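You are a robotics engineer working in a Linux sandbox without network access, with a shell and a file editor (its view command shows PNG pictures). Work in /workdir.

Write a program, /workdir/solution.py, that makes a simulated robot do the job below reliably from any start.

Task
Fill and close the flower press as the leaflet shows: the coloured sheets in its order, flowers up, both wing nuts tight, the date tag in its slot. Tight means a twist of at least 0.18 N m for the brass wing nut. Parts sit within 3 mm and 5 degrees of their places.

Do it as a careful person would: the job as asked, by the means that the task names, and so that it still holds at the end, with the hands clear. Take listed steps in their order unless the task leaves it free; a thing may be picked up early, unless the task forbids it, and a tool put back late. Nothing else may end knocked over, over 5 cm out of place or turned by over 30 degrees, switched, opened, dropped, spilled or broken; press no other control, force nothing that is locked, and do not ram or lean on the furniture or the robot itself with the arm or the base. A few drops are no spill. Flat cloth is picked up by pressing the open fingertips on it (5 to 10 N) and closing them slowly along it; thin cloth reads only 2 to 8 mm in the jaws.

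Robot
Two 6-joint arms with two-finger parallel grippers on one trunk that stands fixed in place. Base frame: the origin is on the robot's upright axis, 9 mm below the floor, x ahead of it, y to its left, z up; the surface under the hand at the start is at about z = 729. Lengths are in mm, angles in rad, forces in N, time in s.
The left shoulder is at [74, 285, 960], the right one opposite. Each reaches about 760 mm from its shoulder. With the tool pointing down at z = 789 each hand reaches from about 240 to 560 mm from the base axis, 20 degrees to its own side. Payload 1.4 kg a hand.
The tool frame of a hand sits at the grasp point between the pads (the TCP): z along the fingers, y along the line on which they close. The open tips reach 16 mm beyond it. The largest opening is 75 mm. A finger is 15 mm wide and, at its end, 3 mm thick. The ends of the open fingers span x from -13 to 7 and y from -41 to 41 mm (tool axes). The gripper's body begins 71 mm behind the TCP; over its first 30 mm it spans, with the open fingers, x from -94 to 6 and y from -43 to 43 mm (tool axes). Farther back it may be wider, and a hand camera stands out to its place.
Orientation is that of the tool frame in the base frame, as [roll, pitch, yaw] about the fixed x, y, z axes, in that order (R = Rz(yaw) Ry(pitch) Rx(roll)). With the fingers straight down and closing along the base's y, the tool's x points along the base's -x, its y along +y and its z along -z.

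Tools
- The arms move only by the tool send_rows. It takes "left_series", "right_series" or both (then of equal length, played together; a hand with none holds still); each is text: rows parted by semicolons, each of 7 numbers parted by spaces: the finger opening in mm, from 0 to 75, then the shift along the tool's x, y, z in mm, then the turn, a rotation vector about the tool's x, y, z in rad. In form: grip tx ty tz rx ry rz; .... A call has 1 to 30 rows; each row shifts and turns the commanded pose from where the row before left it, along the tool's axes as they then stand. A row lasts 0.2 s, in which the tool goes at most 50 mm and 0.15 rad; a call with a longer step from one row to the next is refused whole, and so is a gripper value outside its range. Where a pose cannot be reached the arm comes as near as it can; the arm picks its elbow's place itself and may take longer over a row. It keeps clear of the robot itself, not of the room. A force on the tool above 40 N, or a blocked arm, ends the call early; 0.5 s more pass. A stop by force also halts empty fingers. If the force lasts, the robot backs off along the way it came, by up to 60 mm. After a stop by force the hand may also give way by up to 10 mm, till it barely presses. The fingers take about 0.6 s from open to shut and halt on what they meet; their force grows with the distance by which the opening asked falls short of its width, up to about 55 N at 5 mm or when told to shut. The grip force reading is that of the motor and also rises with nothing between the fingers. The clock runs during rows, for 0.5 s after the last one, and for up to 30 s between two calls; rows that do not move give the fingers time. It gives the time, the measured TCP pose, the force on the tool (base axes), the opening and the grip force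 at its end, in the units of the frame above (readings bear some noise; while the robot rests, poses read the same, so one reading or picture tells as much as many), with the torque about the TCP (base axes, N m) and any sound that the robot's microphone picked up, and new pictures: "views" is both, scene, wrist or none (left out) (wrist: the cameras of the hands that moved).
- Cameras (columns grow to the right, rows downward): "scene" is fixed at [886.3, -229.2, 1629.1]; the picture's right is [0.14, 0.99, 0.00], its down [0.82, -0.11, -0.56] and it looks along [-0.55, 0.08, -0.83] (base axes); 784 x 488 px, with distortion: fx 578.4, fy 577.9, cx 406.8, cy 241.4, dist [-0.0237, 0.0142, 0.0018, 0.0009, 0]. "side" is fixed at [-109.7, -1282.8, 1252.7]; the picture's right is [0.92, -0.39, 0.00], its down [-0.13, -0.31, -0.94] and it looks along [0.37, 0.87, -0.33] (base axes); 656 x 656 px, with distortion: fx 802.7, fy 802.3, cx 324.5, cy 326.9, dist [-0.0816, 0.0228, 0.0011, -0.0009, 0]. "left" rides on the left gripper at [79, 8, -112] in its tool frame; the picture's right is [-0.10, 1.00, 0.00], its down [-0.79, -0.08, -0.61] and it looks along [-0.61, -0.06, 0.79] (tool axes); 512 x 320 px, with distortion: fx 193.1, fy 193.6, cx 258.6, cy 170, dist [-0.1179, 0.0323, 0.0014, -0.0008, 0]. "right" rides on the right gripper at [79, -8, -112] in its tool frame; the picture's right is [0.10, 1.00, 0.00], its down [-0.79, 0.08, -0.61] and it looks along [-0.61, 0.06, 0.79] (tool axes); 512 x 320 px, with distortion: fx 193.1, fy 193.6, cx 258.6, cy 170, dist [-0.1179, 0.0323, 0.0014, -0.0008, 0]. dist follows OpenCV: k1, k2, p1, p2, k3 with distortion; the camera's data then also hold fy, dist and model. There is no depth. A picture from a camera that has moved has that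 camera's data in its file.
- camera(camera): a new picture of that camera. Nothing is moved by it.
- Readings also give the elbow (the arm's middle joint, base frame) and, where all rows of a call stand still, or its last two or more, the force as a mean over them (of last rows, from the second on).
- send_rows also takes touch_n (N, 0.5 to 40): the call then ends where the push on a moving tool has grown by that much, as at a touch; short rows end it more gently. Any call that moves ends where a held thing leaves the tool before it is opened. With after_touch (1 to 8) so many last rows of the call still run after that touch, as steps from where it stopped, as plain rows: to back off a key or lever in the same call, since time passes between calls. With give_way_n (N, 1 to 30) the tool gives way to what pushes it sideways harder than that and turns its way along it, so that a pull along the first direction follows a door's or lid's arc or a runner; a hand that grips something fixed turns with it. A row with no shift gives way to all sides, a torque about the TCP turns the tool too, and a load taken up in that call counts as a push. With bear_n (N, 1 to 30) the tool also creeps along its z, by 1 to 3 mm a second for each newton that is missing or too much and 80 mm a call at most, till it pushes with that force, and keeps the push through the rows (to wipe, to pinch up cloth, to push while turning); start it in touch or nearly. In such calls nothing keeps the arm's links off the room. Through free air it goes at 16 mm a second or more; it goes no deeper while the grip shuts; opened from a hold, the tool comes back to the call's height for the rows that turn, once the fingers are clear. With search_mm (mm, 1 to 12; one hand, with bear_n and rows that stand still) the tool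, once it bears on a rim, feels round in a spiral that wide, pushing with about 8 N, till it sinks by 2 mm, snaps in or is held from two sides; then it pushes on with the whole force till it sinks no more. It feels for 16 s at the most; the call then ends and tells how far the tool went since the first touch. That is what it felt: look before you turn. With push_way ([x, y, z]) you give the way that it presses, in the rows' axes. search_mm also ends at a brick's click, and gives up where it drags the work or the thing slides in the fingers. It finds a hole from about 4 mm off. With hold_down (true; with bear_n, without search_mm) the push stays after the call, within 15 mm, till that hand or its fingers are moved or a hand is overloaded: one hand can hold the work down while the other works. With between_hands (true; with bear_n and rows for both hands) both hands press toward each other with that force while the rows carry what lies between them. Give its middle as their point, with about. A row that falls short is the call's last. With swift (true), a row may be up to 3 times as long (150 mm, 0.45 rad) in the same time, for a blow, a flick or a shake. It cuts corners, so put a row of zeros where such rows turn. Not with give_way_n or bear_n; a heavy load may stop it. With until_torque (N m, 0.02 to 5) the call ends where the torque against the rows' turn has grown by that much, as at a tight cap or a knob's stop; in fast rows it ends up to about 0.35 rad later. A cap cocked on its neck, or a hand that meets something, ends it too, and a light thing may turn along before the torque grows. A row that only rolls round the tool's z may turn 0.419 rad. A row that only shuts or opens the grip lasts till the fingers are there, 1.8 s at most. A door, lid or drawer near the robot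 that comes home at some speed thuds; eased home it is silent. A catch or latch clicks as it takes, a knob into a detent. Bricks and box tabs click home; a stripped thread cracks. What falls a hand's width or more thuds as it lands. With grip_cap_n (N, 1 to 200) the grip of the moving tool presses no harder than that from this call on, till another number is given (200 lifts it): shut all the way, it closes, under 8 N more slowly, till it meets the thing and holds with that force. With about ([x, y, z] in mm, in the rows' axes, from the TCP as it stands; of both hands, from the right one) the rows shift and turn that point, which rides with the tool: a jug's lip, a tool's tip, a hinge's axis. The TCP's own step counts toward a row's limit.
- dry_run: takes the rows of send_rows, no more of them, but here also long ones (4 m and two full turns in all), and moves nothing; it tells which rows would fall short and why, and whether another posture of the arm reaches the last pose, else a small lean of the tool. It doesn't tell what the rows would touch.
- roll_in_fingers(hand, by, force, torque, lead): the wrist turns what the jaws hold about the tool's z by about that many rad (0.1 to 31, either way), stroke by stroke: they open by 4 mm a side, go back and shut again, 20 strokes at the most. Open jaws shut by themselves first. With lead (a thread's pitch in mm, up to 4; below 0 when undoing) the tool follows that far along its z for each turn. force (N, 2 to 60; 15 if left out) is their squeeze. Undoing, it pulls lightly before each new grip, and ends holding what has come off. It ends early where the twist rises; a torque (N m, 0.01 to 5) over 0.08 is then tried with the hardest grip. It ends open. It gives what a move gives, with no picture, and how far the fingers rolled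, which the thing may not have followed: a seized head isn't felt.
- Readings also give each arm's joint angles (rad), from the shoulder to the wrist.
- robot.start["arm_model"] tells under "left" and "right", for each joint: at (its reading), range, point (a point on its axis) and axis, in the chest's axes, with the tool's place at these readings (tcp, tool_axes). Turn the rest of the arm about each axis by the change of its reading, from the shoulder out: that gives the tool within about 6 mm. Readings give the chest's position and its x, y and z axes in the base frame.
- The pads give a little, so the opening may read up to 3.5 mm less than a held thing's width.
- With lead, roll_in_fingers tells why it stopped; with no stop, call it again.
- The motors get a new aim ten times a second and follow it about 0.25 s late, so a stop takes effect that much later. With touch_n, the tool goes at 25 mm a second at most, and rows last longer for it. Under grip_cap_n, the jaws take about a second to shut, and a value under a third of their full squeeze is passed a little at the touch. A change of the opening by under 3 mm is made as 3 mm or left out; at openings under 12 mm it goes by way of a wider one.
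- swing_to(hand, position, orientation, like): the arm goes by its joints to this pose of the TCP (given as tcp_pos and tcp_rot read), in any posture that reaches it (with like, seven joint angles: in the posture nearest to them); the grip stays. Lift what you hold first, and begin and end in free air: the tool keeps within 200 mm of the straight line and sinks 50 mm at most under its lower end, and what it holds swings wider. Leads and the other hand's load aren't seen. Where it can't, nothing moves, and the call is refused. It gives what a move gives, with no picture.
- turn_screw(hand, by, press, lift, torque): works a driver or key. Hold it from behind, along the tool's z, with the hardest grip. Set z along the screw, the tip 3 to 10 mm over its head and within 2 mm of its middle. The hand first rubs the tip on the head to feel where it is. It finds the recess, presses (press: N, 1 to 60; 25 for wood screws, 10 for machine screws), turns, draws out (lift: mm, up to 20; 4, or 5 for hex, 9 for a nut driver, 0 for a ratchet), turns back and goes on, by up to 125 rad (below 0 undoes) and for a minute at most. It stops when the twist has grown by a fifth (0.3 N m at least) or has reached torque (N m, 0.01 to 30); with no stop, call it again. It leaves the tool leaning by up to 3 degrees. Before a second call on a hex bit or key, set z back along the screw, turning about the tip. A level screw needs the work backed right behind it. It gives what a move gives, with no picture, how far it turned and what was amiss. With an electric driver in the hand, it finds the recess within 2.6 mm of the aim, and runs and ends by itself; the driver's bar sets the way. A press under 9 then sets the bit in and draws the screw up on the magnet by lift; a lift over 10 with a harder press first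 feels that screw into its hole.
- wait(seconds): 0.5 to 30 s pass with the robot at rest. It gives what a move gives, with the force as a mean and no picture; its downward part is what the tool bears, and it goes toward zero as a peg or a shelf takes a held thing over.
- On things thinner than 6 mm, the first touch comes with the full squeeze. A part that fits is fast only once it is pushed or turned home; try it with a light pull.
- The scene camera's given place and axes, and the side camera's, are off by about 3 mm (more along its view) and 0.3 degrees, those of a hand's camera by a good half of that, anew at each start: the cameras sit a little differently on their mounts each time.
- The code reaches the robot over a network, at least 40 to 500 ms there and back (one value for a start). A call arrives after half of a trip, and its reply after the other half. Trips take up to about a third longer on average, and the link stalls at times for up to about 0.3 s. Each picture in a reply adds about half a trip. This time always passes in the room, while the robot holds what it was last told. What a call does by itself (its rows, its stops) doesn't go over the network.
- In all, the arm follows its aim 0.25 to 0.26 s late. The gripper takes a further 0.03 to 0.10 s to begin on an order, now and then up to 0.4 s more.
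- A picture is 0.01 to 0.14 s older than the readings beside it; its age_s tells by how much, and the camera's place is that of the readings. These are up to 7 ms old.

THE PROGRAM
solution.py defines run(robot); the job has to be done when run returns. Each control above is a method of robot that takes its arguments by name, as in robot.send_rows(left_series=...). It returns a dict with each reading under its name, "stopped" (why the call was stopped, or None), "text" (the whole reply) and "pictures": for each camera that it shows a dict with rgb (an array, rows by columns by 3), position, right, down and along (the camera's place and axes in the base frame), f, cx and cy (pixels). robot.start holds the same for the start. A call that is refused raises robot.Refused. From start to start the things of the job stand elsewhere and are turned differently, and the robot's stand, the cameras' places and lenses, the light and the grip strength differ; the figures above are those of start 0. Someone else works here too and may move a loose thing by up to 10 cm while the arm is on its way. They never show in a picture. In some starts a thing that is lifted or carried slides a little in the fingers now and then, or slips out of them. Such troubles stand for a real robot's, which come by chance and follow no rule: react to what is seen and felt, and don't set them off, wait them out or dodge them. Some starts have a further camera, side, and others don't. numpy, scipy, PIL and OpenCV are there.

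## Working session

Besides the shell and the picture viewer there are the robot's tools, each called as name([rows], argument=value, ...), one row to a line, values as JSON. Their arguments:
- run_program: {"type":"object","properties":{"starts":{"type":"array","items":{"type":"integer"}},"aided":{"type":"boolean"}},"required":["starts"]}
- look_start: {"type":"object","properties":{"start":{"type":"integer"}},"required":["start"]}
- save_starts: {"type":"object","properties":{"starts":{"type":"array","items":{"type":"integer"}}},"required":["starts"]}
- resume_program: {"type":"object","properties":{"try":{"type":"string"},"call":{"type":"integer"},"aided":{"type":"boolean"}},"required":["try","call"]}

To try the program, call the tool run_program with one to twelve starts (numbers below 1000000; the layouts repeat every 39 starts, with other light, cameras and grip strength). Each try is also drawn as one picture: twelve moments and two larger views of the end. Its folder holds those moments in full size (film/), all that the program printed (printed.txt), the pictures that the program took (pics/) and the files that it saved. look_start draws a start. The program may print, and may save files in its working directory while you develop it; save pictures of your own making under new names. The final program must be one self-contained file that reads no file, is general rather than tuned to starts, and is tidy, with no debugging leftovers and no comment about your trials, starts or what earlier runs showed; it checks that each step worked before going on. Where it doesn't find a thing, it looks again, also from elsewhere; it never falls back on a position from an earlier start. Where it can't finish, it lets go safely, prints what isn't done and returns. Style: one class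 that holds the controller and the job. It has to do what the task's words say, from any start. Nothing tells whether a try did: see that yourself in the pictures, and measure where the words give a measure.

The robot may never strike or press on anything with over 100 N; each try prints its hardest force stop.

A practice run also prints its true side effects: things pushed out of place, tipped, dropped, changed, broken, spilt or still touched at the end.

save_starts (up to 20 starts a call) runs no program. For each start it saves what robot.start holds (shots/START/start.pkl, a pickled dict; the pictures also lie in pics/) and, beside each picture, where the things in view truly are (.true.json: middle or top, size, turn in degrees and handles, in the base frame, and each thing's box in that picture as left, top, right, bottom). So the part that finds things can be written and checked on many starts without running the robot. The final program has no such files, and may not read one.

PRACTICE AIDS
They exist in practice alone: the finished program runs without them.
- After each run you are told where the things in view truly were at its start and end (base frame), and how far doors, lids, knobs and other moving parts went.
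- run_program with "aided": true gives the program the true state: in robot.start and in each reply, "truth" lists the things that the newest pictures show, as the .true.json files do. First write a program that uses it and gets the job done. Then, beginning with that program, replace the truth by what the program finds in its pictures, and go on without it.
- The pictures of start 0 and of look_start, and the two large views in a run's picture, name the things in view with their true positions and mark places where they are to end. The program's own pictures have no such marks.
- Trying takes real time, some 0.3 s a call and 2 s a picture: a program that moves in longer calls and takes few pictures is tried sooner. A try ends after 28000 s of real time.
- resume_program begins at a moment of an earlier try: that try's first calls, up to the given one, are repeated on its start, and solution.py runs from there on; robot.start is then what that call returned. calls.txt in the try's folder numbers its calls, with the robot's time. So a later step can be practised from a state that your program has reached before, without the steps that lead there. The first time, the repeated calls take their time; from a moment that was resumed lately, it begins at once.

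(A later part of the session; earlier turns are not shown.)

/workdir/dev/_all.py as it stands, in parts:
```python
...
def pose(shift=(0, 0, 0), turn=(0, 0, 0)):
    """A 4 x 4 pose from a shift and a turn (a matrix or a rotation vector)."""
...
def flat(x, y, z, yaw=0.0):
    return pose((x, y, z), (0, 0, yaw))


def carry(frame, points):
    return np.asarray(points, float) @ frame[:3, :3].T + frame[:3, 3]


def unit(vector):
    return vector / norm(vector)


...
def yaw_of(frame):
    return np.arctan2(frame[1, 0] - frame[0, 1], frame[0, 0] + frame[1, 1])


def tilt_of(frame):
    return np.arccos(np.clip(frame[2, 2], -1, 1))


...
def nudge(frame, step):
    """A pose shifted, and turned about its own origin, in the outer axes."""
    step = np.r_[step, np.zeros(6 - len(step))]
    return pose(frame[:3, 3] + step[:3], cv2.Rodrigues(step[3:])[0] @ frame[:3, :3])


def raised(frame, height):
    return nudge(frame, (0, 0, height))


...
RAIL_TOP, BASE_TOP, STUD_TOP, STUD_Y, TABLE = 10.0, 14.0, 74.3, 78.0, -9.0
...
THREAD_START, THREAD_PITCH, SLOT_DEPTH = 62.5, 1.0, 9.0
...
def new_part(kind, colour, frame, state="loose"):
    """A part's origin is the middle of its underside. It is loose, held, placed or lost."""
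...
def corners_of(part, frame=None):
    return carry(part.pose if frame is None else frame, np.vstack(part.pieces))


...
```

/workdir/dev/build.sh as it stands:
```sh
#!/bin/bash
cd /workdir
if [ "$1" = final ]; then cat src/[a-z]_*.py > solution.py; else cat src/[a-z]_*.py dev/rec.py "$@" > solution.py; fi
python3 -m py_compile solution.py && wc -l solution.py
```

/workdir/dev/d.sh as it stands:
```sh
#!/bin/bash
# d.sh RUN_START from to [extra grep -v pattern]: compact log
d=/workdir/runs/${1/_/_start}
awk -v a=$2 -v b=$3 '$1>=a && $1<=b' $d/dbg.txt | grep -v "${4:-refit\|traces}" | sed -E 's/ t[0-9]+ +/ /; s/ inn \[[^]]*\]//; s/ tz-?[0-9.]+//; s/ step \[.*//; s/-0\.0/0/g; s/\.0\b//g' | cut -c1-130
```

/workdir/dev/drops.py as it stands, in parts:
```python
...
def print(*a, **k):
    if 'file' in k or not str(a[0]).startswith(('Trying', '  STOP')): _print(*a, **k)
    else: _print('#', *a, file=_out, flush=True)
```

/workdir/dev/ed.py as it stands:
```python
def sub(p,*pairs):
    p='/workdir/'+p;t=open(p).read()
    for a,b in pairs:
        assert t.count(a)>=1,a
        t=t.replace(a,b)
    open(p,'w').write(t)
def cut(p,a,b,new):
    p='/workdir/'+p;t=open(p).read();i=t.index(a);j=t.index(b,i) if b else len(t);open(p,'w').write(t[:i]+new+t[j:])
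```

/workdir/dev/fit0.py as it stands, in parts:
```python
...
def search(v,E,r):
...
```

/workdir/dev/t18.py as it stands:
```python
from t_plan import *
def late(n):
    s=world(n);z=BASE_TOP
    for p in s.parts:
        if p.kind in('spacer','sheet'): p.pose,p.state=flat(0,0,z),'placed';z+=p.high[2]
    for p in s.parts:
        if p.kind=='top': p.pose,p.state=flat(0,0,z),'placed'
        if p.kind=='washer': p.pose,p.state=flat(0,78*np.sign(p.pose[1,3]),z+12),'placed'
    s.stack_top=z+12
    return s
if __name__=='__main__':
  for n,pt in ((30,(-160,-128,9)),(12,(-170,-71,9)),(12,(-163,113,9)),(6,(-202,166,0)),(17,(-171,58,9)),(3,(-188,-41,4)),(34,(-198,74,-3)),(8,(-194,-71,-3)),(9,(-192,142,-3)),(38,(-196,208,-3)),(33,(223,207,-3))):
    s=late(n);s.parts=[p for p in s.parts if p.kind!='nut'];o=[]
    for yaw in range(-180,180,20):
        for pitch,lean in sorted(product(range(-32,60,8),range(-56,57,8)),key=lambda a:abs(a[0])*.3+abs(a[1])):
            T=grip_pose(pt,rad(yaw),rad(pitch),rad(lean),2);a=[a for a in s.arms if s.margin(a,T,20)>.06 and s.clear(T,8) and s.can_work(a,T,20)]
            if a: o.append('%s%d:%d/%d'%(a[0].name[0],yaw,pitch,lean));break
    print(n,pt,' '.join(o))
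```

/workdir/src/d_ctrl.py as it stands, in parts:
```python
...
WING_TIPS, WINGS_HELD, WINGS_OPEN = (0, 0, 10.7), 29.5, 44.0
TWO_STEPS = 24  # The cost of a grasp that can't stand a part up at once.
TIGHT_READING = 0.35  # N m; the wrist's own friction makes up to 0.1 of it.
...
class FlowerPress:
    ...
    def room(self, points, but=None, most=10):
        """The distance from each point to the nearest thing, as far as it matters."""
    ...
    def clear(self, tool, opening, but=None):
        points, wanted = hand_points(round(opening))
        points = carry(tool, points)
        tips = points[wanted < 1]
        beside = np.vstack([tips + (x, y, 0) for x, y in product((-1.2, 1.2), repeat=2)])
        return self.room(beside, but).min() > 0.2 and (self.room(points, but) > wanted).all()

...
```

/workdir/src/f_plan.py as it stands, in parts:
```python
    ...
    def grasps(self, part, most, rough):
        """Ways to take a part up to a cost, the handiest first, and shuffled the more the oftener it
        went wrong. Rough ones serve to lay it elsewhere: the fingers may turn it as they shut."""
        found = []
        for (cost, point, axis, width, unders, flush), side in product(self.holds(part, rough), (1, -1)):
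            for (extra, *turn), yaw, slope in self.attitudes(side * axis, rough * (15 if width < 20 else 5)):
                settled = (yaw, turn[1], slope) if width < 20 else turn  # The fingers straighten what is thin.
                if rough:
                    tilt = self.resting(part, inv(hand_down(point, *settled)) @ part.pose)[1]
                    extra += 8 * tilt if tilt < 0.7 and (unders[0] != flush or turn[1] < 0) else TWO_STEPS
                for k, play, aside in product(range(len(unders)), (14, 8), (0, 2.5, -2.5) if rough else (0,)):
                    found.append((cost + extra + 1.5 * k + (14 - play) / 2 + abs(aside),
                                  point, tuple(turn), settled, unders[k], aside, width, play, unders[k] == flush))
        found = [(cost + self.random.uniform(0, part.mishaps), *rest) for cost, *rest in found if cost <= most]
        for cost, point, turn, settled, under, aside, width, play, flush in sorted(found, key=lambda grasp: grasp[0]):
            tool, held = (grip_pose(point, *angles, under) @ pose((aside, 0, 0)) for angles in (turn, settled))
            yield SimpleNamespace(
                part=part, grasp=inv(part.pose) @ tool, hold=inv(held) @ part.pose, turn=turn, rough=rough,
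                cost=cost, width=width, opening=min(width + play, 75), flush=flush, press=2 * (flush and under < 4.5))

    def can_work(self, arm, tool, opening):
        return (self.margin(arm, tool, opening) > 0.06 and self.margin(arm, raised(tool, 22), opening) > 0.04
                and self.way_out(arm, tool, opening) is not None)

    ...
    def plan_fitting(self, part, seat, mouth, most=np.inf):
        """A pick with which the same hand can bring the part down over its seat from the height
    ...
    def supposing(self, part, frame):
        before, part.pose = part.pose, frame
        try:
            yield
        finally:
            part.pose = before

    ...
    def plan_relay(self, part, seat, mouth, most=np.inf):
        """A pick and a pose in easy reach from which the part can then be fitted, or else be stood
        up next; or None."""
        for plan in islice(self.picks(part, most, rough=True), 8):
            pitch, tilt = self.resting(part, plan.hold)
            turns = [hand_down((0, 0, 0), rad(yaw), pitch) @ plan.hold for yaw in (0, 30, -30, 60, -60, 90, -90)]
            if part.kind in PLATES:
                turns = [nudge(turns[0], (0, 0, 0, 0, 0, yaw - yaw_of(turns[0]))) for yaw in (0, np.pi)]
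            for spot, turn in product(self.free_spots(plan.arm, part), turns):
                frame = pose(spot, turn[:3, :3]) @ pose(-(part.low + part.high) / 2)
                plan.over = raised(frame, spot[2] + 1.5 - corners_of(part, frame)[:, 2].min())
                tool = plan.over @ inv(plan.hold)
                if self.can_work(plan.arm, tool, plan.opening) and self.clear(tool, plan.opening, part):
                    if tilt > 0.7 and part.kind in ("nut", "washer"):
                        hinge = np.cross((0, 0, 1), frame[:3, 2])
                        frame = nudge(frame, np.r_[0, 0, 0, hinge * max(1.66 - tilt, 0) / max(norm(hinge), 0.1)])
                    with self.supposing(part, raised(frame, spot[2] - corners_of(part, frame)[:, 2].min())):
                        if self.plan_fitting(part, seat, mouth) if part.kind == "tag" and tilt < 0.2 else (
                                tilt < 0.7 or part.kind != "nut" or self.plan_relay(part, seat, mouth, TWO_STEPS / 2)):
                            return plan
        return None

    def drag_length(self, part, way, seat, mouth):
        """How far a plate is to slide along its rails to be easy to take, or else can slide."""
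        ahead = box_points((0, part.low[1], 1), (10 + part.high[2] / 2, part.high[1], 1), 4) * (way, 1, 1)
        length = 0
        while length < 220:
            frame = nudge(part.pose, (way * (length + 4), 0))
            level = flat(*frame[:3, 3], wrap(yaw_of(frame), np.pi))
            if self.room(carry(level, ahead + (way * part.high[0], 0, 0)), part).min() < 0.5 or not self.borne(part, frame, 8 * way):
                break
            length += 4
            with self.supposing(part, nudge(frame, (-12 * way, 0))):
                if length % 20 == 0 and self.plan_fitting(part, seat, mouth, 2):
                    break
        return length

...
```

run_program(starts=[220,222,223,224,227,228,229,230])

```text
start 220: the program ran to its end; ended at 1659 s after 793 calls; force stops 0; side effects: none; picture: runs/037_start220/film.png
truly, at the start (base frame, mm): corrugated spacer middle [403.0, 78.0, 732.0], turned -95.0 degrees; daisy blotter sheet middle [536.0, -426.0, 731.0], turned -95.0 degrees; corrugated spacer middle [492.0, 70.0, 732.0], turned -95.0 degrees; violet blotter sheet middle [357.0, -410.0, 731.0], turned -95.0 degrees; corrugated spacer middle [582.0, 61.0, 732.0], turned -95.0 degrees; poppy blotter sheet middle [626.0, -435.0, 731.0], turned -95.0 degrees; corrugated spacer middle [672.0, 53.0, 732.0], turned -95.0 degrees; fern blotter sheet middle [447.0, -418.0, 731.0], turned -95.0 degrees; corrugated spacer middle [587.0, -185.0, 732.0], turned -95.0 degrees; flower press top middle [669.0, -193.0, 736.0], turned -95.0 degrees; brass washer middle [395.0, -112.0, 730.0], turned -95.0 degrees; brass washer middle [385.0, -221.0, 730.0], turned -95.0 degrees; date tag middle [390.0, -167.0, 745.0], turned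 -95.0 degrees; brass wing nut middle [328.0, 54.0, 716.0], turned 69.0 degrees; brass wing nut middle [333.0, -150.0, 727.0], turned 127.0 degrees; badge press ram middle [491.0, 371.0, 844.0], slid to -0.0 (shut 0.0, open 52.0)
truly, at the end (base frame, mm): corrugated spacer middle [502.0, -177.0, 736.0], turned -96.0 degrees; daisy blotter sheet middle [503.0, -178.0, 739.0], turned -95.0 degrees; corrugated spacer middle [503.0, -176.0, 742.0], turned -96.0 degrees; violet blotter sheet middle [502.0, -177.0, 745.0], turned -96.0 degrees; corrugated spacer middle [503.0, -177.0, 748.0], turned -96.0 degrees; poppy blotter sheet middle [502.0, -177.0, 751.0], turned -96.0 degrees; corrugated spacer middle [502.0, -177.0, 760.0], turned -96.0 degrees; fern blotter sheet middle [502.0, -177.0, 757.0], turned -96.0 degrees; corrugated spacer middle [503.0, -176.0, 754.0], turned -96.0 degrees; flower press top middle [502.0, -177.0, 768.0], turned -96.0 degrees; brass washer middle [509.0, -99.0, 775.0], turned -95.0 degrees; brass washer middle [494.0, -254.0, 775.0], turned -96.0 degrees; date tag middle [502.0, -177.0, 790.0], turned -96.0 degrees; brass wing nut middle [510.0, -99.0, 784.0], turned 167.0 degrees; brass wing nut middle [495.0, -255.0, 784.0], turned 72.0 degrees; badge press lever middle [476.0, 373.0, 1058.0], turned to -0.0 degrees (shut 0.0, open 70.0)
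truly, parts that move: badge press ram slides from 0 (shut) to 52 (open) mm: -0 at the start, -0 to -0 on the way, -0 at the end; badge press lever turns from 0 (shut) to 70 (open) degrees: -0 at the start, -0 to -0 on the way, -0 at the end
calls 793 real 2518 s, of it robot 2429 s

start 222: the program ran to its end; ended at 1694 s after 744 calls; force stops 0; side effects: none; picture: runs/037_start222/film.png
truly, at the start (base frame, mm): corrugated spacer middle [320.0, 263.0, 733.0], turned -91.0 degrees; daisy blotter sheet middle [494.0, -229.0, 732.0], turned -91.0 degrees; corrugated spacer middle [410.0, 262.0, 733.0], turned -91.0 degrees; violet blotter sheet middle [314.0, -227.0, 732.0], turned -91.0 degrees; corrugated spacer middle [500.0, 261.0, 733.0], turned -91.0 degrees; poppy blotter sheet middle [584.0, -230.0, 732.0], turned -91.0 degrees; corrugated spacer middle [590.0, 260.0, 733.0], turned -91.0 degrees; fern blotter sheet middle [404.0, -228.0, 732.0], turned -91.0 degrees; corrugated spacer middle [525.0, 16.0, 733.0], turned -91.0 degrees; flower press top middle [607.0, 15.0, 737.0], turned -91.0 degrees; brass washer middle [328.0, 73.0, 732.0], turned -91.0 degrees; brass washer middle [326.0, -37.0, 732.0], turned -91.0 degrees; date tag middle [327.0, 18.0, 746.0], turned -91.0 degrees; brass wing nut middle [252.0, 225.0, 718.0], turned 74.0 degrees; brass wing nut middle [360.0, -6.0, 729.0], turned -96.0 degrees; flower press base middle [440.0, 17.0, 758.0], turned -91.0 degrees
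truly, at the end (base frame, mm): corrugated spacer middle [440.0, 17.0, 737.0], turned -91.0 degrees; daisy blotter sheet middle [440.0, 18.0, 740.0], turned -91.0 degrees; corrugated spacer middle [439.0, 17.0, 743.0], turned -91.0 degrees; violet blotter sheet middle [440.0, 18.0, 746.0], turned -91.0 degrees; corrugated spacer middle [439.0, 18.0, 749.0], turned 89.0 degrees; poppy blotter sheet middle [439.0, 17.0, 752.0], turned -91.0 degrees; corrugated spacer middle [440.0, 17.0, 761.0], turned -91.0 degrees; fern blotter sheet middle [440.0, 17.0, 758.0], turned -91.0 degrees; corrugated spacer middle [440.0, 17.0, 755.0], turned -91.0 degrees; flower press top middle [439.0, 18.0, 769.0], turned -91.0 degrees; brass washer middle [441.0, 95.0, 776.0], turned -90.0 degrees; brass washer middle [438.0, -61.0, 776.0], turned -61.0 degrees; date tag middle [439.0, 18.0, 791.0], turned -91.0 degrees; brass wing nut middle [441.0, 95.0, 785.0], turned -101.0 degrees; brass wing nut middle [439.0, -61.0, 785.0], turned -129.0 degrees; badge press lever middle [368.0, 563.0, 1060.0], turned to -0.0 degrees (shut 0.0, open 70.0)
truly, parts that move: badge press lever turns from 0 (shut) to 70 (open) degrees: -0 at the start, -0 to -0 on the way, -0 at the end
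calls 744 real 2500 s, of it robot 2403 s

start 223: the program ran to its end; ended at 1409 s after 700 calls; force stops 0; side effects: none; picture: runs/037_start223/film.png
truly, at the start (base frame, mm): corrugated spacer middle [333.0, 76.0, 734.0], turned -97.0 degrees; daisy blotter sheet middle [454.0, -432.0, 733.0], turned -97.0 degrees; corrugated spacer middle [423.0, 66.0, 734.0], turned -97.0 degrees; violet blotter sheet middle [275.0, -410.0, 733.0], turned -97.0 degrees; corrugated spacer middle [512.0, 55.0, 734.0], turned -97.0 degrees; poppy blotter sheet middle [544.0, -442.0, 733.0], turned -97.0 degrees; corrugated spacer middle [602.0, 44.0, 734.0], turned -97.0 degrees; fern blotter sheet middle [365.0, -421.0, 733.0], turned -97.0 degrees; corrugated spacer middle [511.0, -192.0, 734.0], turned -97.0 degrees; flower press top middle [592.0, -201.0, 738.0], turned -97.0 degrees; brass washer middle [321.0, -114.0, 732.0], turned -97.0 degrees; brass washer middle [308.0, -223.0, 732.0], turned -97.0 degrees; date tag middle [314.0, -168.0, 747.0], turned -97.0 degrees; brass wing nut middle [247.0, -187.0, 729.0], turned -37.0 degrees; brass wing nut middle [245.0, -220.0, 729.0], turned 0.0 degrees; flower press base middle [427.0, -182.0, 759.0], turned -97.0 degrees
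truly, at the end (base frame, mm): corrugated spacer middle [426.0, -182.0, 738.0], turned -97.0 degrees; daisy blotter sheet middle [426.0, -182.0, 741.0], turned -97.0 degrees; corrugated spacer middle [426.0, -182.0, 744.0], turned -97.0 degrees; violet blotter sheet middle [426.0, -181.0, 747.0], turned -97.0 degrees; corrugated spacer middle [426.0, -181.0, 750.0], turned -97.0 degrees; poppy blotter sheet middle [426.0, -182.0, 753.0], turned -97.0 degrees; corrugated spacer middle [426.0, -181.0, 761.0], turned -97.0 degrees; fern blotter sheet middle [427.0, -182.0, 759.0], turned -97.0 degrees; corrugated spacer middle [427.0, -182.0, 756.0], turned -97.0 degrees; flower press top middle [426.0, -181.0, 769.0], turned -97.0 degrees; brass washer middle [436.0, -104.0, 777.0], turned -46.0 degrees; brass washer middle [416.0, -259.0, 777.0], turned -97.0 degrees; date tag middle [426.0, -181.0, 791.0], turned -97.0 degrees; brass wing nut middle [436.0, -104.0, 786.0], turned 163.0 degrees; brass wing nut middle [417.0, -259.0, 786.0], turned -44.0 degrees; badge press lever middle [414.0, 369.0, 1060.0], turned to -0.0 degrees (shut 0.0, open 70.0)
truly, parts that move: badge press lever turns from 0 (shut) to 70 (open) degrees: -0 at the start, -0 to -0 on the way, -0 at the end
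calls 700 real 2292 s, of it robot 2210 s

start 224: the program ran to its end; ended at 2162 s after 1004 calls; force stops 0; side effects: none; picture: runs/037_start224/film.png
truly, at the start (base frame, mm): corrugated spacer middle [315.0, 204.0, 750.0], turned -84.0 degrees; daisy blotter sheet middle [546.0, -264.0, 749.0], turned -84.0 degrees; corrugated spacer middle [405.0, 214.0, 750.0], turned -84.0 degrees; violet blotter sheet middle [367.0, -283.0, 749.0], turned -84.0 degrees; corrugated spacer middle [494.0, 223.0, 750.0], turned -84.0 degrees; poppy blotter sheet middle [636.0, -254.0, 749.0], turned -84.0 degrees; corrugated spacer middle [584.0, 233.0, 750.0], turned -84.0 degrees; fern blotter sheet middle [457.0, -274.0, 749.0], turned -84.0 degrees; corrugated spacer middle [548.0, -17.0, 750.0], turned -84.0 degrees; flower press top middle [630.0, -9.0, 754.0], turned -84.0 degrees; brass washer middle [345.0, 16.0, 748.0], turned -84.0 degrees; brass washer middle [357.0, -93.0, 748.0], turned -84.0 degrees; date tag middle [351.0, -39.0, 763.0], turned -84.0 degrees; brass wing nut middle [551.0, -132.0, 745.0], turned 20.0 degrees; brass wing nut middle [286.0, -197.0, 734.0], turned 116.0 degrees; badge press lever middle [328.0, 507.0, 1076.0], turned to -0.0 degrees (shut 0.0, open 70.0)
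truly, at the end (base frame, mm): corrugated spacer middle [464.0, -27.0, 754.0], turned -84.0 degrees; daisy blotter sheet middle [464.0, -26.0, 757.0], turned -84.0 degrees; corrugated spacer middle [463.0, -26.0, 760.0], turned -84.0 degrees; violet blotter sheet middle [464.0, -27.0, 763.0], turned -84.0 degrees; corrugated spacer middle [463.0, -26.0, 766.0], turned -84.0 degrees; poppy blotter sheet middle [463.0, -26.0, 769.0], turned -84.0 degrees; corrugated spacer middle [464.0, -27.0, 778.0], turned -84.0 degrees; fern blotter sheet middle [463.0, -26.0, 775.0], turned -84.0 degrees; corrugated spacer middle [463.0, -26.0, 772.0], turned -84.0 degrees; flower press top middle [463.0, -26.0, 786.0], turned -84.0 degrees; brass washer middle [456.0, 51.0, 793.0], turned -115.0 degrees; brass washer middle [472.0, -104.0, 793.0], turned -85.0 degrees; date tag middle [351.0, -39.0, 763.0], turned -84.0 degrees; brass wing nut middle [456.0, 51.0, 802.0], turned 27.0 degrees; brass wing nut middle [410.0, -283.0, 743.0], turned 156.0 degrees; badge press lever middle [328.0, 507.0, 1076.0], turned to -0.0 degrees (shut 0.0, open 70.0)
truly, parts that move: badge press lever turns from 0 (shut) to 70 (open) degrees: -0 at the start, -0 to -0 on the way, -0 at the end; badge press ram slides from 0 (shut) to 52 (open) mm: -0 at the start, -0 to -0 on the way, -0 at the end
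Stopped: the nut can't be put in its place. Not done: nut, tag.
calls 1004 real 2599 s, of it robot 2434 s

start 227: the program ran to its end; ended at 1639 s after 668 calls; force stops 0; side effects: none; picture: runs/037_start227/film.png
truly, at the start (base frame, mm): corrugated spacer middle [358.0, 259.0, 740.0], turned -96.0 degrees; daisy blotter sheet middle [482.0, -249.0, 739.0], turned -96.0 degrees; corrugated spacer middle [448.0, 248.0, 740.0], turned -96.0 degrees; violet blotter sheet middle [303.0, -228.0, 739.0], turned -96.0 degrees; corrugated spacer middle [537.0, 238.0, 740.0], turned -96.0 degrees; poppy blotter sheet middle [571.0, -259.0, 739.0], turned -96.0 degrees; corrugated spacer middle [626.0, 228.0, 740.0], turned -96.0 degrees; fern blotter sheet middle [392.0, -238.0, 739.0], turned -96.0 degrees; corrugated spacer middle [537.0, -8.0, 740.0], turned -96.0 degrees; flower press top middle [619.0, -18.0, 744.0], turned -96.0 degrees; brass washer middle [347.0, 69.0, 739.0], turned -96.0 degrees; brass washer middle [334.0, -41.0, 739.0], turned -96.0 degrees; date tag middle [340.0, 14.0, 753.0], turned -96.0 degrees; brass wing nut middle [305.0, 116.0, 736.0], turned -59.0 degrees; brass wing nut middle [283.0, 175.0, 727.0], turned -99.0 degrees; flower press base middle [453.0, 1.0, 765.0], turned -96.0 degrees
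truly, at the end (base frame, mm): corrugated spacer middle [453.0, 2.0, 744.0], turned -97.0 degrees; daisy blotter sheet middle [453.0, 2.0, 747.0], turned -97.0 degrees; corrugated spacer middle [452.0, 2.0, 750.0], turned -97.0 degrees; violet blotter sheet middle [453.0, 2.0, 753.0], turned -97.0 degrees; corrugated spacer middle [452.0, 2.0, 756.0], turned -97.0 degrees; poppy blotter sheet middle [453.0, 2.0, 759.0], turned -97.0 degrees; corrugated spacer middle [452.0, 3.0, 768.0], turned -97.0 degrees; fern blotter sheet middle [453.0, 2.0, 765.0], turned -97.0 degrees; corrugated spacer middle [452.0, 1.0, 762.0], turned -97.0 degrees; flower press top middle [452.0, 2.0, 776.0], turned -97.0 degrees; brass washer middle [462.0, 80.0, 783.0], turned -126.0 degrees; brass washer middle [443.0, -76.0, 783.0], turned -82.0 degrees; date tag middle [451.0, 3.0, 798.0], turned -97.0 degrees; brass wing nut middle [444.0, -76.0, 792.0], turned -106.0 degrees; brass wing nut middle [462.0, 79.0, 792.0], turned -77.0 degrees; badge press lever middle [437.0, 552.0, 1066.0], turned to -0.0 degrees (shut 0.0, open 70.0)
truly, parts that move: badge press lever turns from 0 (shut) to 70 (open) degrees: -0 at the start, -0 to -0 on the way, -0 at the end
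calls 668 real 2467 s, of it robot 2388 s

start 228: the program ran to its end; ended at 1704 s after 748 calls; force stops 0; side effects: none; picture: runs/037_start228/film.png
truly, at the start (base frame, mm): corrugated spacer middle [298.0, 210.0, 739.0], turned -88.0 degrees; daisy blotter sheet middle [494.0, -274.0, 738.0], turned -88.0 degrees; corrugated spacer middle [388.0, 213.0, 739.0], turned -88.0 degrees; violet blotter sheet middle [314.0, -280.0, 738.0], turned -88.0 degrees; corrugated spacer middle [478.0, 216.0, 739.0], turned -88.0 degrees; poppy blotter sheet middle [584.0, -271.0, 738.0], turned -88.0 degrees; corrugated spacer middle [568.0, 219.0, 739.0], turned -88.0 degrees; fern blotter sheet middle [404.0, -277.0, 738.0], turned -88.0 degrees; corrugated spacer middle [514.0, -28.0, 739.0], turned -88.0 degrees; flower press top middle [596.0, -25.0, 743.0], turned -88.0 degrees; brass washer middle [314.0, 20.0, 738.0], turned -88.0 degrees; brass washer middle [318.0, -90.0, 738.0], turned -88.0 degrees; date tag middle [316.0, -35.0, 752.0], turned -88.0 degrees; brass wing nut middle [645.0, 183.0, 723.0], turned 97.0 degrees; brass wing nut middle [248.0, -299.0, 726.0], turned 87.0 degrees; flower press base middle [429.0, -31.0, 765.0], turned -88.0 degrees
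truly, at the end (base frame, mm): corrugated spacer middle [429.0, -31.0, 743.0], turned -88.0 degrees; daisy blotter sheet middle [428.0, -31.0, 746.0], turned -88.0 degrees; corrugated spacer middle [429.0, -31.0, 749.0], turned -88.0 degrees; violet blotter sheet middle [429.0, -30.0, 752.0], turned -88.0 degrees; corrugated spacer middle [428.0, -30.0, 755.0], turned -88.0 degrees; poppy blotter sheet middle [429.0, -30.0, 758.0], turned -88.0 degrees; corrugated spacer middle [429.0, -30.0, 767.0], turned -88.0 degrees; fern blotter sheet middle [429.0, -31.0, 764.0], turned -88.0 degrees; corrugated spacer middle [429.0, -30.0, 761.0], turned 92.0 degrees; flower press top middle [429.0, -30.0, 775.0], turned -88.0 degrees; brass washer middle [426.0, 47.0, 782.0], turned -43.0 degrees; brass washer middle [431.0, -109.0, 782.0], turned -88.0 degrees; date tag middle [316.0, -35.0, 752.0], turned -88.0 degrees; brass wing nut middle [397.0, 215.0, 732.0], turned 98.0 degrees; brass wing nut middle [248.0, -299.0, 726.0], turned 87.0 degrees; badge press lever middle [333.0, 511.0, 1066.0], turned to -0.0 degrees (shut 0.0, open 70.0)
truly, parts that move: badge press lever turns from 0 (shut) to 70 (open) degrees: -0 at the start, -0 to -0 on the way, -0 at the end
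Stopped: the nut can't be put in its place. Not done: nut, nut, tag.
calls 748 real 1805 s, of it robot 1659 s

start 229: the program ran to its end; ended at 1754 s after 782 calls; force stops 0; side effects: none; picture: runs/037_start229/film.png
truly, at the start (base frame, mm): corrugated spacer middle [283.0, 227.0, 750.0], turned -85.0 degrees; daisy blotter sheet middle [506.0, -245.0, 749.0], turned -85.0 degrees; corrugated spacer middle [373.0, 235.0, 750.0], turned -85.0 degrees; violet blotter sheet middle [327.0, -261.0, 749.0], turned -85.0 degrees; corrugated spacer middle [463.0, 243.0, 750.0], turned -85.0 degrees; poppy blotter sheet middle [596.0, -237.0, 749.0], turned -85.0 degrees; corrugated spacer middle [552.0, 251.0, 750.0], turned -85.0 degrees; fern blotter sheet middle [417.0, -253.0, 749.0], turned -85.0 degrees; corrugated spacer middle [512.0, 2.0, 750.0], turned -85.0 degrees; flower press top middle [594.0, 9.0, 754.0], turned -85.0 degrees; brass washer middle [310.0, 39.0, 748.0], turned -85.0 degrees; brass washer middle [320.0, -71.0, 748.0], turned -85.0 degrees; date tag middle [315.0, -16.0, 763.0], turned -85.0 degrees; brass wing nut middle [224.0, 50.0, 733.0], turned 57.0 degrees; brass wing nut middle [246.0, -130.0, 736.0], turned 51.0 degrees; flower press base middle [428.0, -6.0, 775.0], turned -85.0 degrees
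truly, at the end (base frame, mm): corrugated spacer middle [428.0, -6.0, 754.0], turned -85.0 degrees; daisy blotter sheet middle [428.0, -5.0, 757.0], turned -85.0 degrees; corrugated spacer middle [428.0, -7.0, 760.0], turned -85.0 degrees; violet blotter sheet middle [428.0, -6.0, 762.0], turned -85.0 degrees; corrugated spacer middle [428.0, -6.0, 765.0], turned -85.0 degrees; poppy blotter sheet middle [428.0, -6.0, 768.0], turned -85.0 degrees; corrugated spacer middle [428.0, -6.0, 777.0], turned -85.0 degrees; fern blotter sheet middle [427.0, -7.0, 774.0], turned -85.0 degrees; corrugated spacer middle [427.0, -7.0, 771.0], turned -85.0 degrees; flower press top middle [428.0, -5.0, 785.0], turned -85.0 degrees; brass washer middle [420.0, 72.0, 793.0], turned -85.0 degrees; brass washer middle [434.0, -84.0, 793.0], turned -56.0 degrees; date tag middle [428.0, -6.0, 807.0], turned -85.0 degrees; brass wing nut middle [421.0, 72.0, 802.0], turned -134.0 degrees; brass wing nut middle [435.0, -84.0, 802.0], turned -9.0 degrees; badge press lever middle [301.0, 530.0, 1076.0], turned to -0.0 degrees (shut 0.0, open 70.0)
truly, parts that move: badge press lever turns from 0 (shut) to 70 (open) degrees: -0 at the start, -0 to -0 on the way, -0 at the end
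calls 782 real 2529 s, of it robot 2440 s

start 230: the program ran to its end; ended at 1419 s after 677 calls; force stops 0; side effects: none; picture: runs/037_start230/film.png
truly, at the start (base frame, mm): corrugated spacer middle [347.0, 120.0, 740.0], turned -97.0 degrees; daisy blotter sheet middle [468.0, -388.0, 739.0], turned -97.0 degrees; corrugated spacer middle [436.0, 109.0, 740.0], turned -97.0 degrees; violet blotter sheet middle [289.0, -367.0, 739.0], turned -97.0 degrees; corrugated spacer middle [526.0, 98.0, 740.0], turned -97.0 degrees; poppy blotter sheet middle [557.0, -399.0, 739.0], turned -97.0 degrees; corrugated spacer middle [615.0, 88.0, 740.0], turned -97.0 degrees; fern blotter sheet middle [378.0, -378.0, 739.0], turned -97.0 degrees; corrugated spacer middle [524.0, -148.0, 740.0], turned -97.0 degrees; flower press top middle [606.0, -158.0, 744.0], turned -97.0 degrees; brass washer middle [334.0, -70.0, 738.0], turned -97.0 degrees; brass washer middle [321.0, -180.0, 738.0], turned -97.0 degrees; date tag middle [328.0, -125.0, 753.0], turned -97.0 degrees; brass wing nut middle [373.0, -174.0, 735.0], turned -160.0 degrees; brass wing nut middle [354.0, -250.0, 735.0], turned -93.0 degrees; flower press base middle [440.0, -138.0, 765.0], turned -97.0 degrees
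truly, at the end (base frame, mm): corrugated spacer middle [439.0, -138.0, 744.0], turned -97.0 degrees; daisy blotter sheet middle [440.0, -139.0, 747.0], turned -97.0 degrees; corrugated spacer middle [440.0, -138.0, 750.0], turned -97.0 degrees; violet blotter sheet middle [440.0, -138.0, 753.0], turned -97.0 degrees; corrugated spacer middle [439.0, -139.0, 756.0], turned -97.0 degrees; poppy blotter sheet middle [440.0, -138.0, 759.0], turned -97.0 degrees; corrugated spacer middle [439.0, -138.0, 768.0], turned -97.0 degrees; fern blotter sheet middle [440.0, -139.0, 765.0], turned -97.0 degrees; corrugated spacer middle [440.0, -138.0, 762.0], turned 83.0 degrees; flower press top middle [440.0, -139.0, 776.0], turned -97.0 degrees; brass washer middle [449.0, -61.0, 783.0], turned -88.0 degrees; brass washer middle [430.0, -216.0, 783.0], turned -67.0 degrees; date tag middle [440.0, -139.0, 798.0], turned -97.0 degrees; brass wing nut middle [450.0, -60.0, 792.0], turned 159.0 degrees; brass wing nut middle [431.0, -215.0, 792.0], turned -134.0 degrees; badge press lever middle [427.0, 412.0, 1066.0], turned to -0.0 degrees (shut 0.0, open 70.0)
truly, parts that move: badge press lever turns from 0 (shut) to 70 (open) degrees: -0 at the start, -0 to -0 on the way, -0 at the end
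calls 677 real 2263 s, of it robot 2181 s
```

```bash
cd /workdir/dev; for r in 224 228; do grep "=====\|!!" ../runs/037_start$r/dbg.txt | awk '{printf "%s@%s ", substr($4,1,4),$1}'; echo; done; ./d.sh 037_228 400 560 'traces\|refit\|look\|shift\|find'
```

```text
spac@28 pink@52 spac@82 yell@106 spac@132 blue@156 blue@168 spac@204 gree@244 spac@270 top@292 top@303 wash@332 wash@362 nut@402 nut@417 tigh@446 nut@568 nut@584 nut@605 nut@626 nut@649 nut@670 nut@693 nut@714 nut@735 nut@757 nut@779 nut@800 nut@823 nut@844 nut@867 nut@889 nut@913 nut@933 nut@957 nut@978 
spac@27 pink@46 spac@69 yell@91 spac@112 blue@132 blue@144 spac@172 gree@195 spac@216 top@240 top@251 wash@275 wash@298 nut@324 nut@342 nut@362 nut@383 nut@405 nut@426 nut@447 nut@468 nut@489 nut@511 nut@533 nut@556 nut@578 nut@600 nut@621 nut@642 nut@663 nut@684 nut@705 nut@725 
403 pre-open [-36.2 245.5 19.7 0.1 46.2 0] F [-1.2 0.9 2.9] T [0.   0.07 0.04]
404 grip 39.6 39.4 0
405 ===== nut
410 recognise True nut [-31.4 244.9 8.3 -4.7 118.6 0.9] tilt 119
413 recognise True nut [-31.6 245 8.4 -3.2 117.6 2.6] tilt 118
413 approach left nut [-21.9 245.5 16 3.4 0 -0.5] 44.3 
419 grip 0 29.6 17.7
424 pre-open [-35.6 245.6 19.8 0 46 -0.1] F [-2 -0.4 2.7] T [0.04 0.03 0.06]
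425 grip 39.6 39.4 0
426 ===== nut
431 recognise True nut [-31.2 244.9 8.6 0.7 117.7 0.1] tilt 118
434 recognise True nut [-31.1 245.3 8.4 1.3 117.9 -1.5] tilt 118
434 approach left nut [-21.4 245.1 15.9 -1.6 0 0.5] 44.3 
440 grip 0 29.2 17.7
445 pre-open [-36.6 246.4 19.1 -0.1 45.8 -0.4] F [-1.9 0.2 2.2] T [0.02 0.06 0.04]
446 grip 39.2 39.4 0
447 ===== nut
452 recognise True nut [-29.1 245.9 8.5 -7.7 117.4 4.9] tilt 118
455 recognise True nut [-29 246 8.4 -8.9 116.7 3.6] tilt 117
455 approach left nut [-19.4 247.5 16 7.9 0 1.3] 44.3 
461 grip 0 29.6 18.5
466 pre-open [-35.8 245.7 20.5 0.1 46 0] F [-2.5 -0.1 2.5] T [0.02 0.04 0.04]
467 grip 39.6 39.4 0.2
468 ===== nut
473 recognise True nut [-30.3 244.9 8.4 -5.2 118.5 1.8] tilt 119
476 recognise True nut [-30.4 244.9 8.2 -6.1 118.1 1.9] tilt 118
476 approach left nut [-20.8 246 15.7 5.2 0 1.2] 44.3 
482 grip 0 29.6 17.8
487 pre-open [-36.8 245.3 19.6 -0.1 45.9 -0.1] F [-1 0.1 2.6] T [01  0.05  0.04]
488 grip 39.6 39.4 0.2
489 ===== nut
494 recognise True nut [-31.3 244.7 8.3 -4.3 119.2 2.5] tilt 119
497 recognise True nut [-31.4 244.6 8.4 -7.4 115.4 0.3] tilt 116
497 approach left nut [-21.6 245.9 16.1 5.4 0 3.1] 44.3 
504 grip 0 29.6 17.8
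509 pre-open [-36.4 246 19.8 0.2 46.2 0.1] F [-1.3 -0.1 3.5] T [0.06 0.   0.06]
510 grip 39.6 39.4 0.1
511 ===== nut
516 recognise True nut [-30.7 245.2 8.5 -2.8 118 0.9] tilt 118
518 recognise True nut [-30.5 245.2 8.5 -3 119.8 0.6] tilt 120
518 approach left nut [-20.9 245.8 15.9 2.4 0 0.8] 44.3 
526 grip 0 29.6 18.6
531 pre-open [-36.2 245.3 19.4 0.1 46.1 0] F [-2.2 0.2 2.2] T [0.01 0.07 0.04]
532 grip 39.6 39.4 0.1
533 ===== nut
539 recognise True nut [-31.7 244.3 8.4 -5.7 117.6 4] tilt 118
541 recognise True nut [-31.7 244.3 8.6 -5.5 117.2 4] tilt 117
541 approach left nut [-22 245.2 16.2 5.6 0 -0.5] 44.3 
549 grip 0 29.6 19.1
554 pre-open [-35.1 244.9 19.7 0.2 46.2 0.1] F [0.2 -0.1 3.1] T [0.02 0.02 0.01]
555 grip 39.6 39.4 0.1
556 ===== nut
```

```bash
cd /workdir/dev; cat > relays.py <<'E'
import glob,re,sys,numpy as np
for d in sorted(sum((glob.glob('/workdir/runs/%s*'%a) for a in sys.argv[1:]),[])):
    out=[];tilt=None;cur=None
    for l in open(d+'/dbg.txt'):
        m=re.search(r'recognise True nut \[(.*)\] tilt (\d+)',l)
        if m: tilt=m.group(2)
        m=re.search(r'approach (\w)\w+ nut \[(.*)\] ([\d.]+)',l)
        if m: v=list(map(float,m.group(2).split()));cur='%s%s[p%.0f l%.0f w%.0f'%(tilt or '?',m.group(1),v[4],v[5],float(m.group(3)));tilt=None
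        if cur and 'insert' in l: out.append(cur+' IN]\n     ');cur=None
        if cur and '!!' in l: out.append(cur+' X]');cur=None
        if cur and 'pre-open' in l: out.append(cur+' >%.0f]'%float(l.split('[')[1].split()[4]));cur=None
        if '===== spacer' in l: tilt=None
    print(d[-12:].replace('start',''),' '.join(out[:9]).strip().replace('l-0 ','').replace('l0 ','').replace(' w44',''))
E
python3 relays.py 033 035 036 037
```

```text
033_156 ?r[p24 w26 >24] 0r[p0 IN]
      ?r[p12 IN]
033_160 ?l[p12 w26 >12] 0l[p0 IN]
      ?l[p0 w26 >-1] 0l[p34 IN]
033_169 ?l[p0 IN]
      ?r[p0 IN]
033_178 ?l[p0 w26 >-0] 0l[p-12 IN]
      ?r[p0 IN]
033_182 ?l[p0 w26 >-0] 0l[p0 IN]
      ?r[p-12 IN]
033_186 ?l[p12 w16 >12] 0l[p0 IN]
      ?r[p-24 w26 >-25] 0r[p0 IN]
033_187 ?l[p0 IN]
      ?r[p24 w26 >24] 0r[p0 IN]
033_193 ?l[p0 IN]
      ?r[p-12 >-12] 0r[p0 IN]
035_198 ?l[p12 IN]
      ?r[p-24 >-24] 0r[p0 IN]
035_201 ?l[p-24 w26 >-24] 0l[p0 IN]
      ?r[p-12 IN]
035_202 ?r[p24 w26 >24] 0r[p0 IN]
      ?r[p0 IN]
035_204 ?r[p-12 >-34] 121r[p0 l-1 >-34] 118r[p0 l1 >-34] 119r[p0 >-34] 117r[p-33 l-3 >46] 0r[p-12 IN]
      ?r[p12 IN]
035_206 ?r[p0 IN]
      ?r[p0 w26 >-0] 0r[p0 IN]
035_207 ?l[p0 w26 >-0] 0l[p0 IN]
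035_209 ?r[p-12 IN]
      ?l[p0 w16 >-0] 0l[p0 IN]
035_210 ?r[p0 IN]
      ?r[p0 IN]
036_212 ?l[p0 IN]
      ?l[p-24 w26 >-24] 0l[p0 IN]
036_213 ?r[p-12 IN]
      ?r[p0 IN]
      28l[p34 l27 X] 24r[p0 l23 X] 6r[p-12 l-2 X] 130r[p0 w26 X] 121r[p12 l-31 w23 X]
036_214 ?r[p12 IN]
      ?r[p0 w26 >-0] 0r[p0 IN]
      0r[p0 >-1] 120l[p24 l23 X] 115r[p44 l36 w38 X] 124r[p-12 l-4 X] 0r[p-24 X] 126r[p24 l-35 w16 X]
036_215 ?r[p0 w26 >-0] 0r[p0 IN]
      ?l[p0 >0] 0r[p34 IN]
036_216 ?r[p12 IN]
      ?r[p0 IN]
036_218 ?l[p0 IN]
      0r[p0 IN]
036_219 ?l[p12 IN]
      ?l[p0 IN]
036_246 ?l[p-12 w26 >-12] 0l[p0 IN]
      ?r[p-12 IN]
037_220 ?l[p0 >-34] 119l[p-33 >46] 0r[p0 IN]
      ?r[p12 IN]
037_222 ?l[p-24 l18 w17 >-34] 96l[p-24 >46] 0l[p0 IN]
      ?r[p12 IN]
037_223 ?r[p0 >0] 0r[p0 IN]
      ?r[p0 IN]
037_224 ?r[p12 w26 >12] 0r[p-12 IN]
      ?r[p0 >-34] 120r[p0 >-34] 119r[p0 >-34] 119r[p0 l2 >-34] 121r[p0 l1 >-34] 120r[p0 >-34] 120r[p0 l-1 >-34]
037_227 ?l[p0 >0] 0l[p0 IN]
      ?r[p12 IN]
037_228 ?l[p34 l1 >46] 120l[p0 >46] 118l[p0 l1 >46] 118l[p0 l2 >46] 118l[p0 >46] 118l[p0 >46] 117l[p0 l1 >46] 118l[p0 l1 >46] 116l[p0 l3 >46]
037_229 ?l[p34 w23 >34] 96l[p-24 >46] 0l[p0 IN]
      ?r[p-12 w16 >-12] 0r[p0 IN]
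037_230 ?r[p24 w26 >24] 0r[p0 IN]
      ?r[p12 IN]
```

```bash
cd /workdir/dev; cat plans.sh; cat t_nuts.py | head -50
```

```text
#!/bin/bash
cd /workdir/dev; (python3 t_plan.py $(seq 0 2 38) > /tmp/p0.txt & python3 t_plan.py $(seq 1 2 38) > /tmp/p1.txt; wait); sort -n /tmp/p0.txt /tmp/p1.txt | sed -E 's/ [0-9]+s / /' | grep '[a-zA-Z]'
from t18 import *
def nut_poses(s,t):
    tl=t['tilt'];out=[]
    for sg in((1,-1) if tl else (1,)):
        R=Rotation.from_euler('ZXY',[t['yaw']+90,15 if tl==96 else sg*tl if tl<60 else 0,sg*tl if tl>60 else 0],degrees=True).as_matrix()
        p=new_part('nut','brass',inv(s.tray)@pose(t['centre'],R)@pose((0,0,-7.5)))
        if 0<tl<60 and p.pose[0,2]>0: continue
        z=corners_of(p)[:,2].min();p.pose=raised(p.pose,(0 if z>-4 else -9)-z)
        while s.room(carry(p.pose,p.skin)).min()<-.7: p.pose=nudge(p.pose,(np.sign(p.pose[0,3])*.3,0))
        out.append(p)
    return out
def fall(part,frame):
    hinge = np.cross((0, 0, 1), frame[:3, 2]);f=nudge(frame, np.r_[0, 0, 0, hinge * max(1.66 - tilt_of(frame), 0) / max(norm(hinge), 0.1)]);return raised(f, -corners_of(part, f)[:, 2].min())
if __name__=='__main__':
  for n in map(int,sys.argv[1:]):
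    s=late(n);s.parts=[p for p in s.parts if p.kind!='nut'];N=[nut_poses(s,t) for t in truth(n) if 'nut' in t['name']];base=s.parts
    for i,P in enumerate(N):
      for part in P:
        s.parts=base+[part]+[new_part('nut','brass',Q[0].pose) for Q in N[i+1:]];o=['T%.0f'%np.degrees(tilt_of(part.pose))];t0=time.time();seat=flat(0,78*np.sign(part.pose[1,3]),THREAD_START)
        for k in range(4):
            p=abs(part.pose[2,3])<1 and s.plan_fitting(part,seat,STUD_TOP,2)
            if p: o.append('fit');break
            p=s.plan_relay(part)
            if not p: o.append('**FAIL');break
            o.append('w%.0f+%.0f:%s>%.0f@%.0f,%.0f'%(p.width,p.opening-p.width,desc(p),np.degrees(tilt_of(p.over)),*p.over[:2,3]));part.pose=flat(*p.over[:2,3],0,yaw_of(p.over)) if tilt_of(p.over)<.8 else fall(part,p.over)
        if len(o)>2 or o[1]!='fit': print(n,'%.0fs'%(time.time()-t0),' '.join(o),flush=True)
```

```bash
cd /workdir/dev; cat > /tmp/e.py <<'E'
from ed import *
cut('src/f_plan.py','                if self.can_work(plan.arm, tool, plan.opening) and self.clear(tool, plan.opening, part):\n                    if tilt > 0.7','    def drag_length','''                if (self.can_work(plan.arm, tool, plan.opening) and self.clear(tool, plan.opening, part)
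                        and self.leads_on(part, raised(plan.over, -1.5), tilt, seat, mouth)):
                    return plan
        return None

    def leads_on(self, part, frame, tilt, seat, mouth):
        """Whether the tag laid at this pose can then be fitted, or a nut that topples there be stood up."""
        if part.kind == "tag" and tilt < 0.2:
            with self.supposing(part, frame):
                return self.plan_fitting(part, seat, mouth) is not None
        if part.kind == "nut" and tilt > RIGHTS_ITSELF:
            frame = nudge(frame, np.r_[0, 0, 0, unit(np.cross((0, 0, 1), frame[:3, 2])) * (TOPPLED - tilt)])
            frame = raised(frame, -corners_of(part, frame)[:, 2].min())
            for yaw in (-0.12, 0.12):
                with self.supposing(part, nudge(frame, (0, 0, 0, 0, 0, yaw))):
                    if not self.plan_relay(part, seat, mouth, TWO_STEPS * 0.6):
                        return False
        return True

''')
sub('src/f_plan.py',('if tilt < 0.7 and (unders','if tilt < RIGHTS_ITSELF and (unders'))
sub('src/d_ctrl.py',('TWO_STEPS = 24','''RIGHTS_ITSELF, TOPPLED = 0.76, 2.07  # A nut let go with more tilt than the first falls over to the second.
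TWO_STEPS = 24'''))
E
PYTHONPATH=. python3 /tmp/e.py
cat > t_chain.py <<'E'
# random lying nuts: simulate the relay chain
from t18 import *
def lying(x,y,yaw,tl):
    p=new_part('nut','brass',pose((x,y,0),Rotation.from_euler('ZXY',[yaw,15*(tl<100),tl],degrees=True).as_matrix()));p.pose=raised(p.pose,(0 if -178<x<201 else -9)-corners_of(p)[:,2].min());return p
for n in map(int,sys.argv[1:]):
    s=late(n);base=[p for p in s.parts if p.kind!='nut'];rng=np.random.default_rng(n)
    for j in range(2):
        s.parts=base
        while 1:
            part=lying(rng.uniform(-200,190),rng.uniform(-330,330),rng.uniform(0,360),rng.choice((96,119)))
            if s.room(carry(part.pose,part.skin)).min()>-.1 and carry(s.tray,part.pose[:3,3])[0]>225: break
        s.parts=base+[part];o=['T%.0f@%.0f,%.0f'%(np.degrees(tilt_of(part.pose)),*part.pose[:2,3])];t0=time.time();seat=flat(0,78*np.sign(part.pose[1,3]),THREAD_START)
        for k in range(5):
            p=tilt_of(part.pose)<.1 and s.plan_fitting(part,seat,STUD_TOP)
            if p: o.append('fit');break
            p=s.plan_relay(part,seat,STUD_TOP)
            if not p: o.append('**FAIL');break
            t=tilt_of(p.over);o.append('w%.0f p%.0f>%.0f'%(p.width,np.degrees(p.turn[1]),np.degrees(t)))
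            if t<.77: part.pose=flat(*p.over[:2,3],0,yaw_of(p.over))
            else:
                f=nudge(p.over,np.r_[0,0,0,unit(np.cross((0,0,1),p.over[:3,2]))*(TOPPLED+rng.normal(0,.025)-t)]);f=nudge(f,rng.normal(0,(2,2,0,0,0,.07)));part.pose=raised(f,-corners_of(part,f)[:,2].min())
        print(n,'%.0fs'%(time.time()-t0),' '.join(o),flush=True)
E
(python3 t_chain.py $(seq 0 2 38) > /tmp/p0.txt & python3 t_chain.py $(seq 1 2 38) > /tmp/p1.txt; wait); sort -n /tmp/p0.txt /tmp/p1.txt > /tmp/p.txt; awk '{print NF}' /tmp/p.txt | sort | uniq -c; awk 'NF>8 || /FAIL/ || $2+0>25' /tmp/p.txt
```

```text
      2 10
      3 4
     26 6
     47 8
4 2s T119@168,7 **FAIL
16 2s T96@174,320 w9 p24>90 w30 p0>73 w30 p-33>40 fit
20 3s T119@-95,-131 w30 p0>73 w30 p0>71 w30 p-33>41 fit
21 25s T96@133,131 **FAIL
31 22s T96@-131,316 **FAIL
```

```bash
cd /workdir/dev; cat > /tmp/e.py <<'E'
from ed import *
sub('src/f_plan.py',('''                if (self.can_work(plan.arm, tool, plan.opening) and self.clear(tool, plan.opening, part)
                        and self.leads_on(part, raised(plan.over, -1.5), tilt, seat, mouth)):
                    return plan
        return None
''','''                if self.can_work(plan.arm, tool, plan.opening) and self.clear(tool, plan.opening, part):
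                    if self.leads_on(part, raised(plan.over, -1.5), tilt, seat, mouth):
                        return plan
                    next_best = next_best or SimpleNamespace(**vars(plan))
        return next_best
'''),('''        """A pick and a pose in easy reach from which the part can then be fitted, or else be stood
        up next; or None."""
''','''        """A pick and a pose in easy reach, if possible one from which the part can then be fitted or
        stood up; or None."""
        next_best = None
'''))
E
PYTHONPATH=. python3 /tmp/e.py; python3 t_chain.py 21 31 4; cd ..; dev/build.sh dev/hook.py dev/drops.py; cd dev;  for r in 220 222 223 227 229 230; do grep "!! adv\|!! stro" ../runs/037_start$r/dbg.txt | cut -c1-100 | sed "s/^/$r /"; done
```

```text
21 1s T96@46,317 w9 p0>90 w30 p-33>38 fit
21 27s T96@133,131 w9 p44>90 w30 p0>71 w30 p-33>41 fit
31 24s T96@-131,316 w30 p0>62 w30 p0>75 w30 p-33>39 fit
31 2s T119@70,126 w30 p12>85 w30 p0>71 w30 p-33>37 fit
4 2s T119@168,7 **FAIL
4 4s T96@-132,245 w30 p24>38 fit
1942 solution.py
220 237 t464 !! advance the right arm didn't finish a move (stopped in row 9 (right hand): the held thin
222 140 t320 !! advance the spacer doesn't go in
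```

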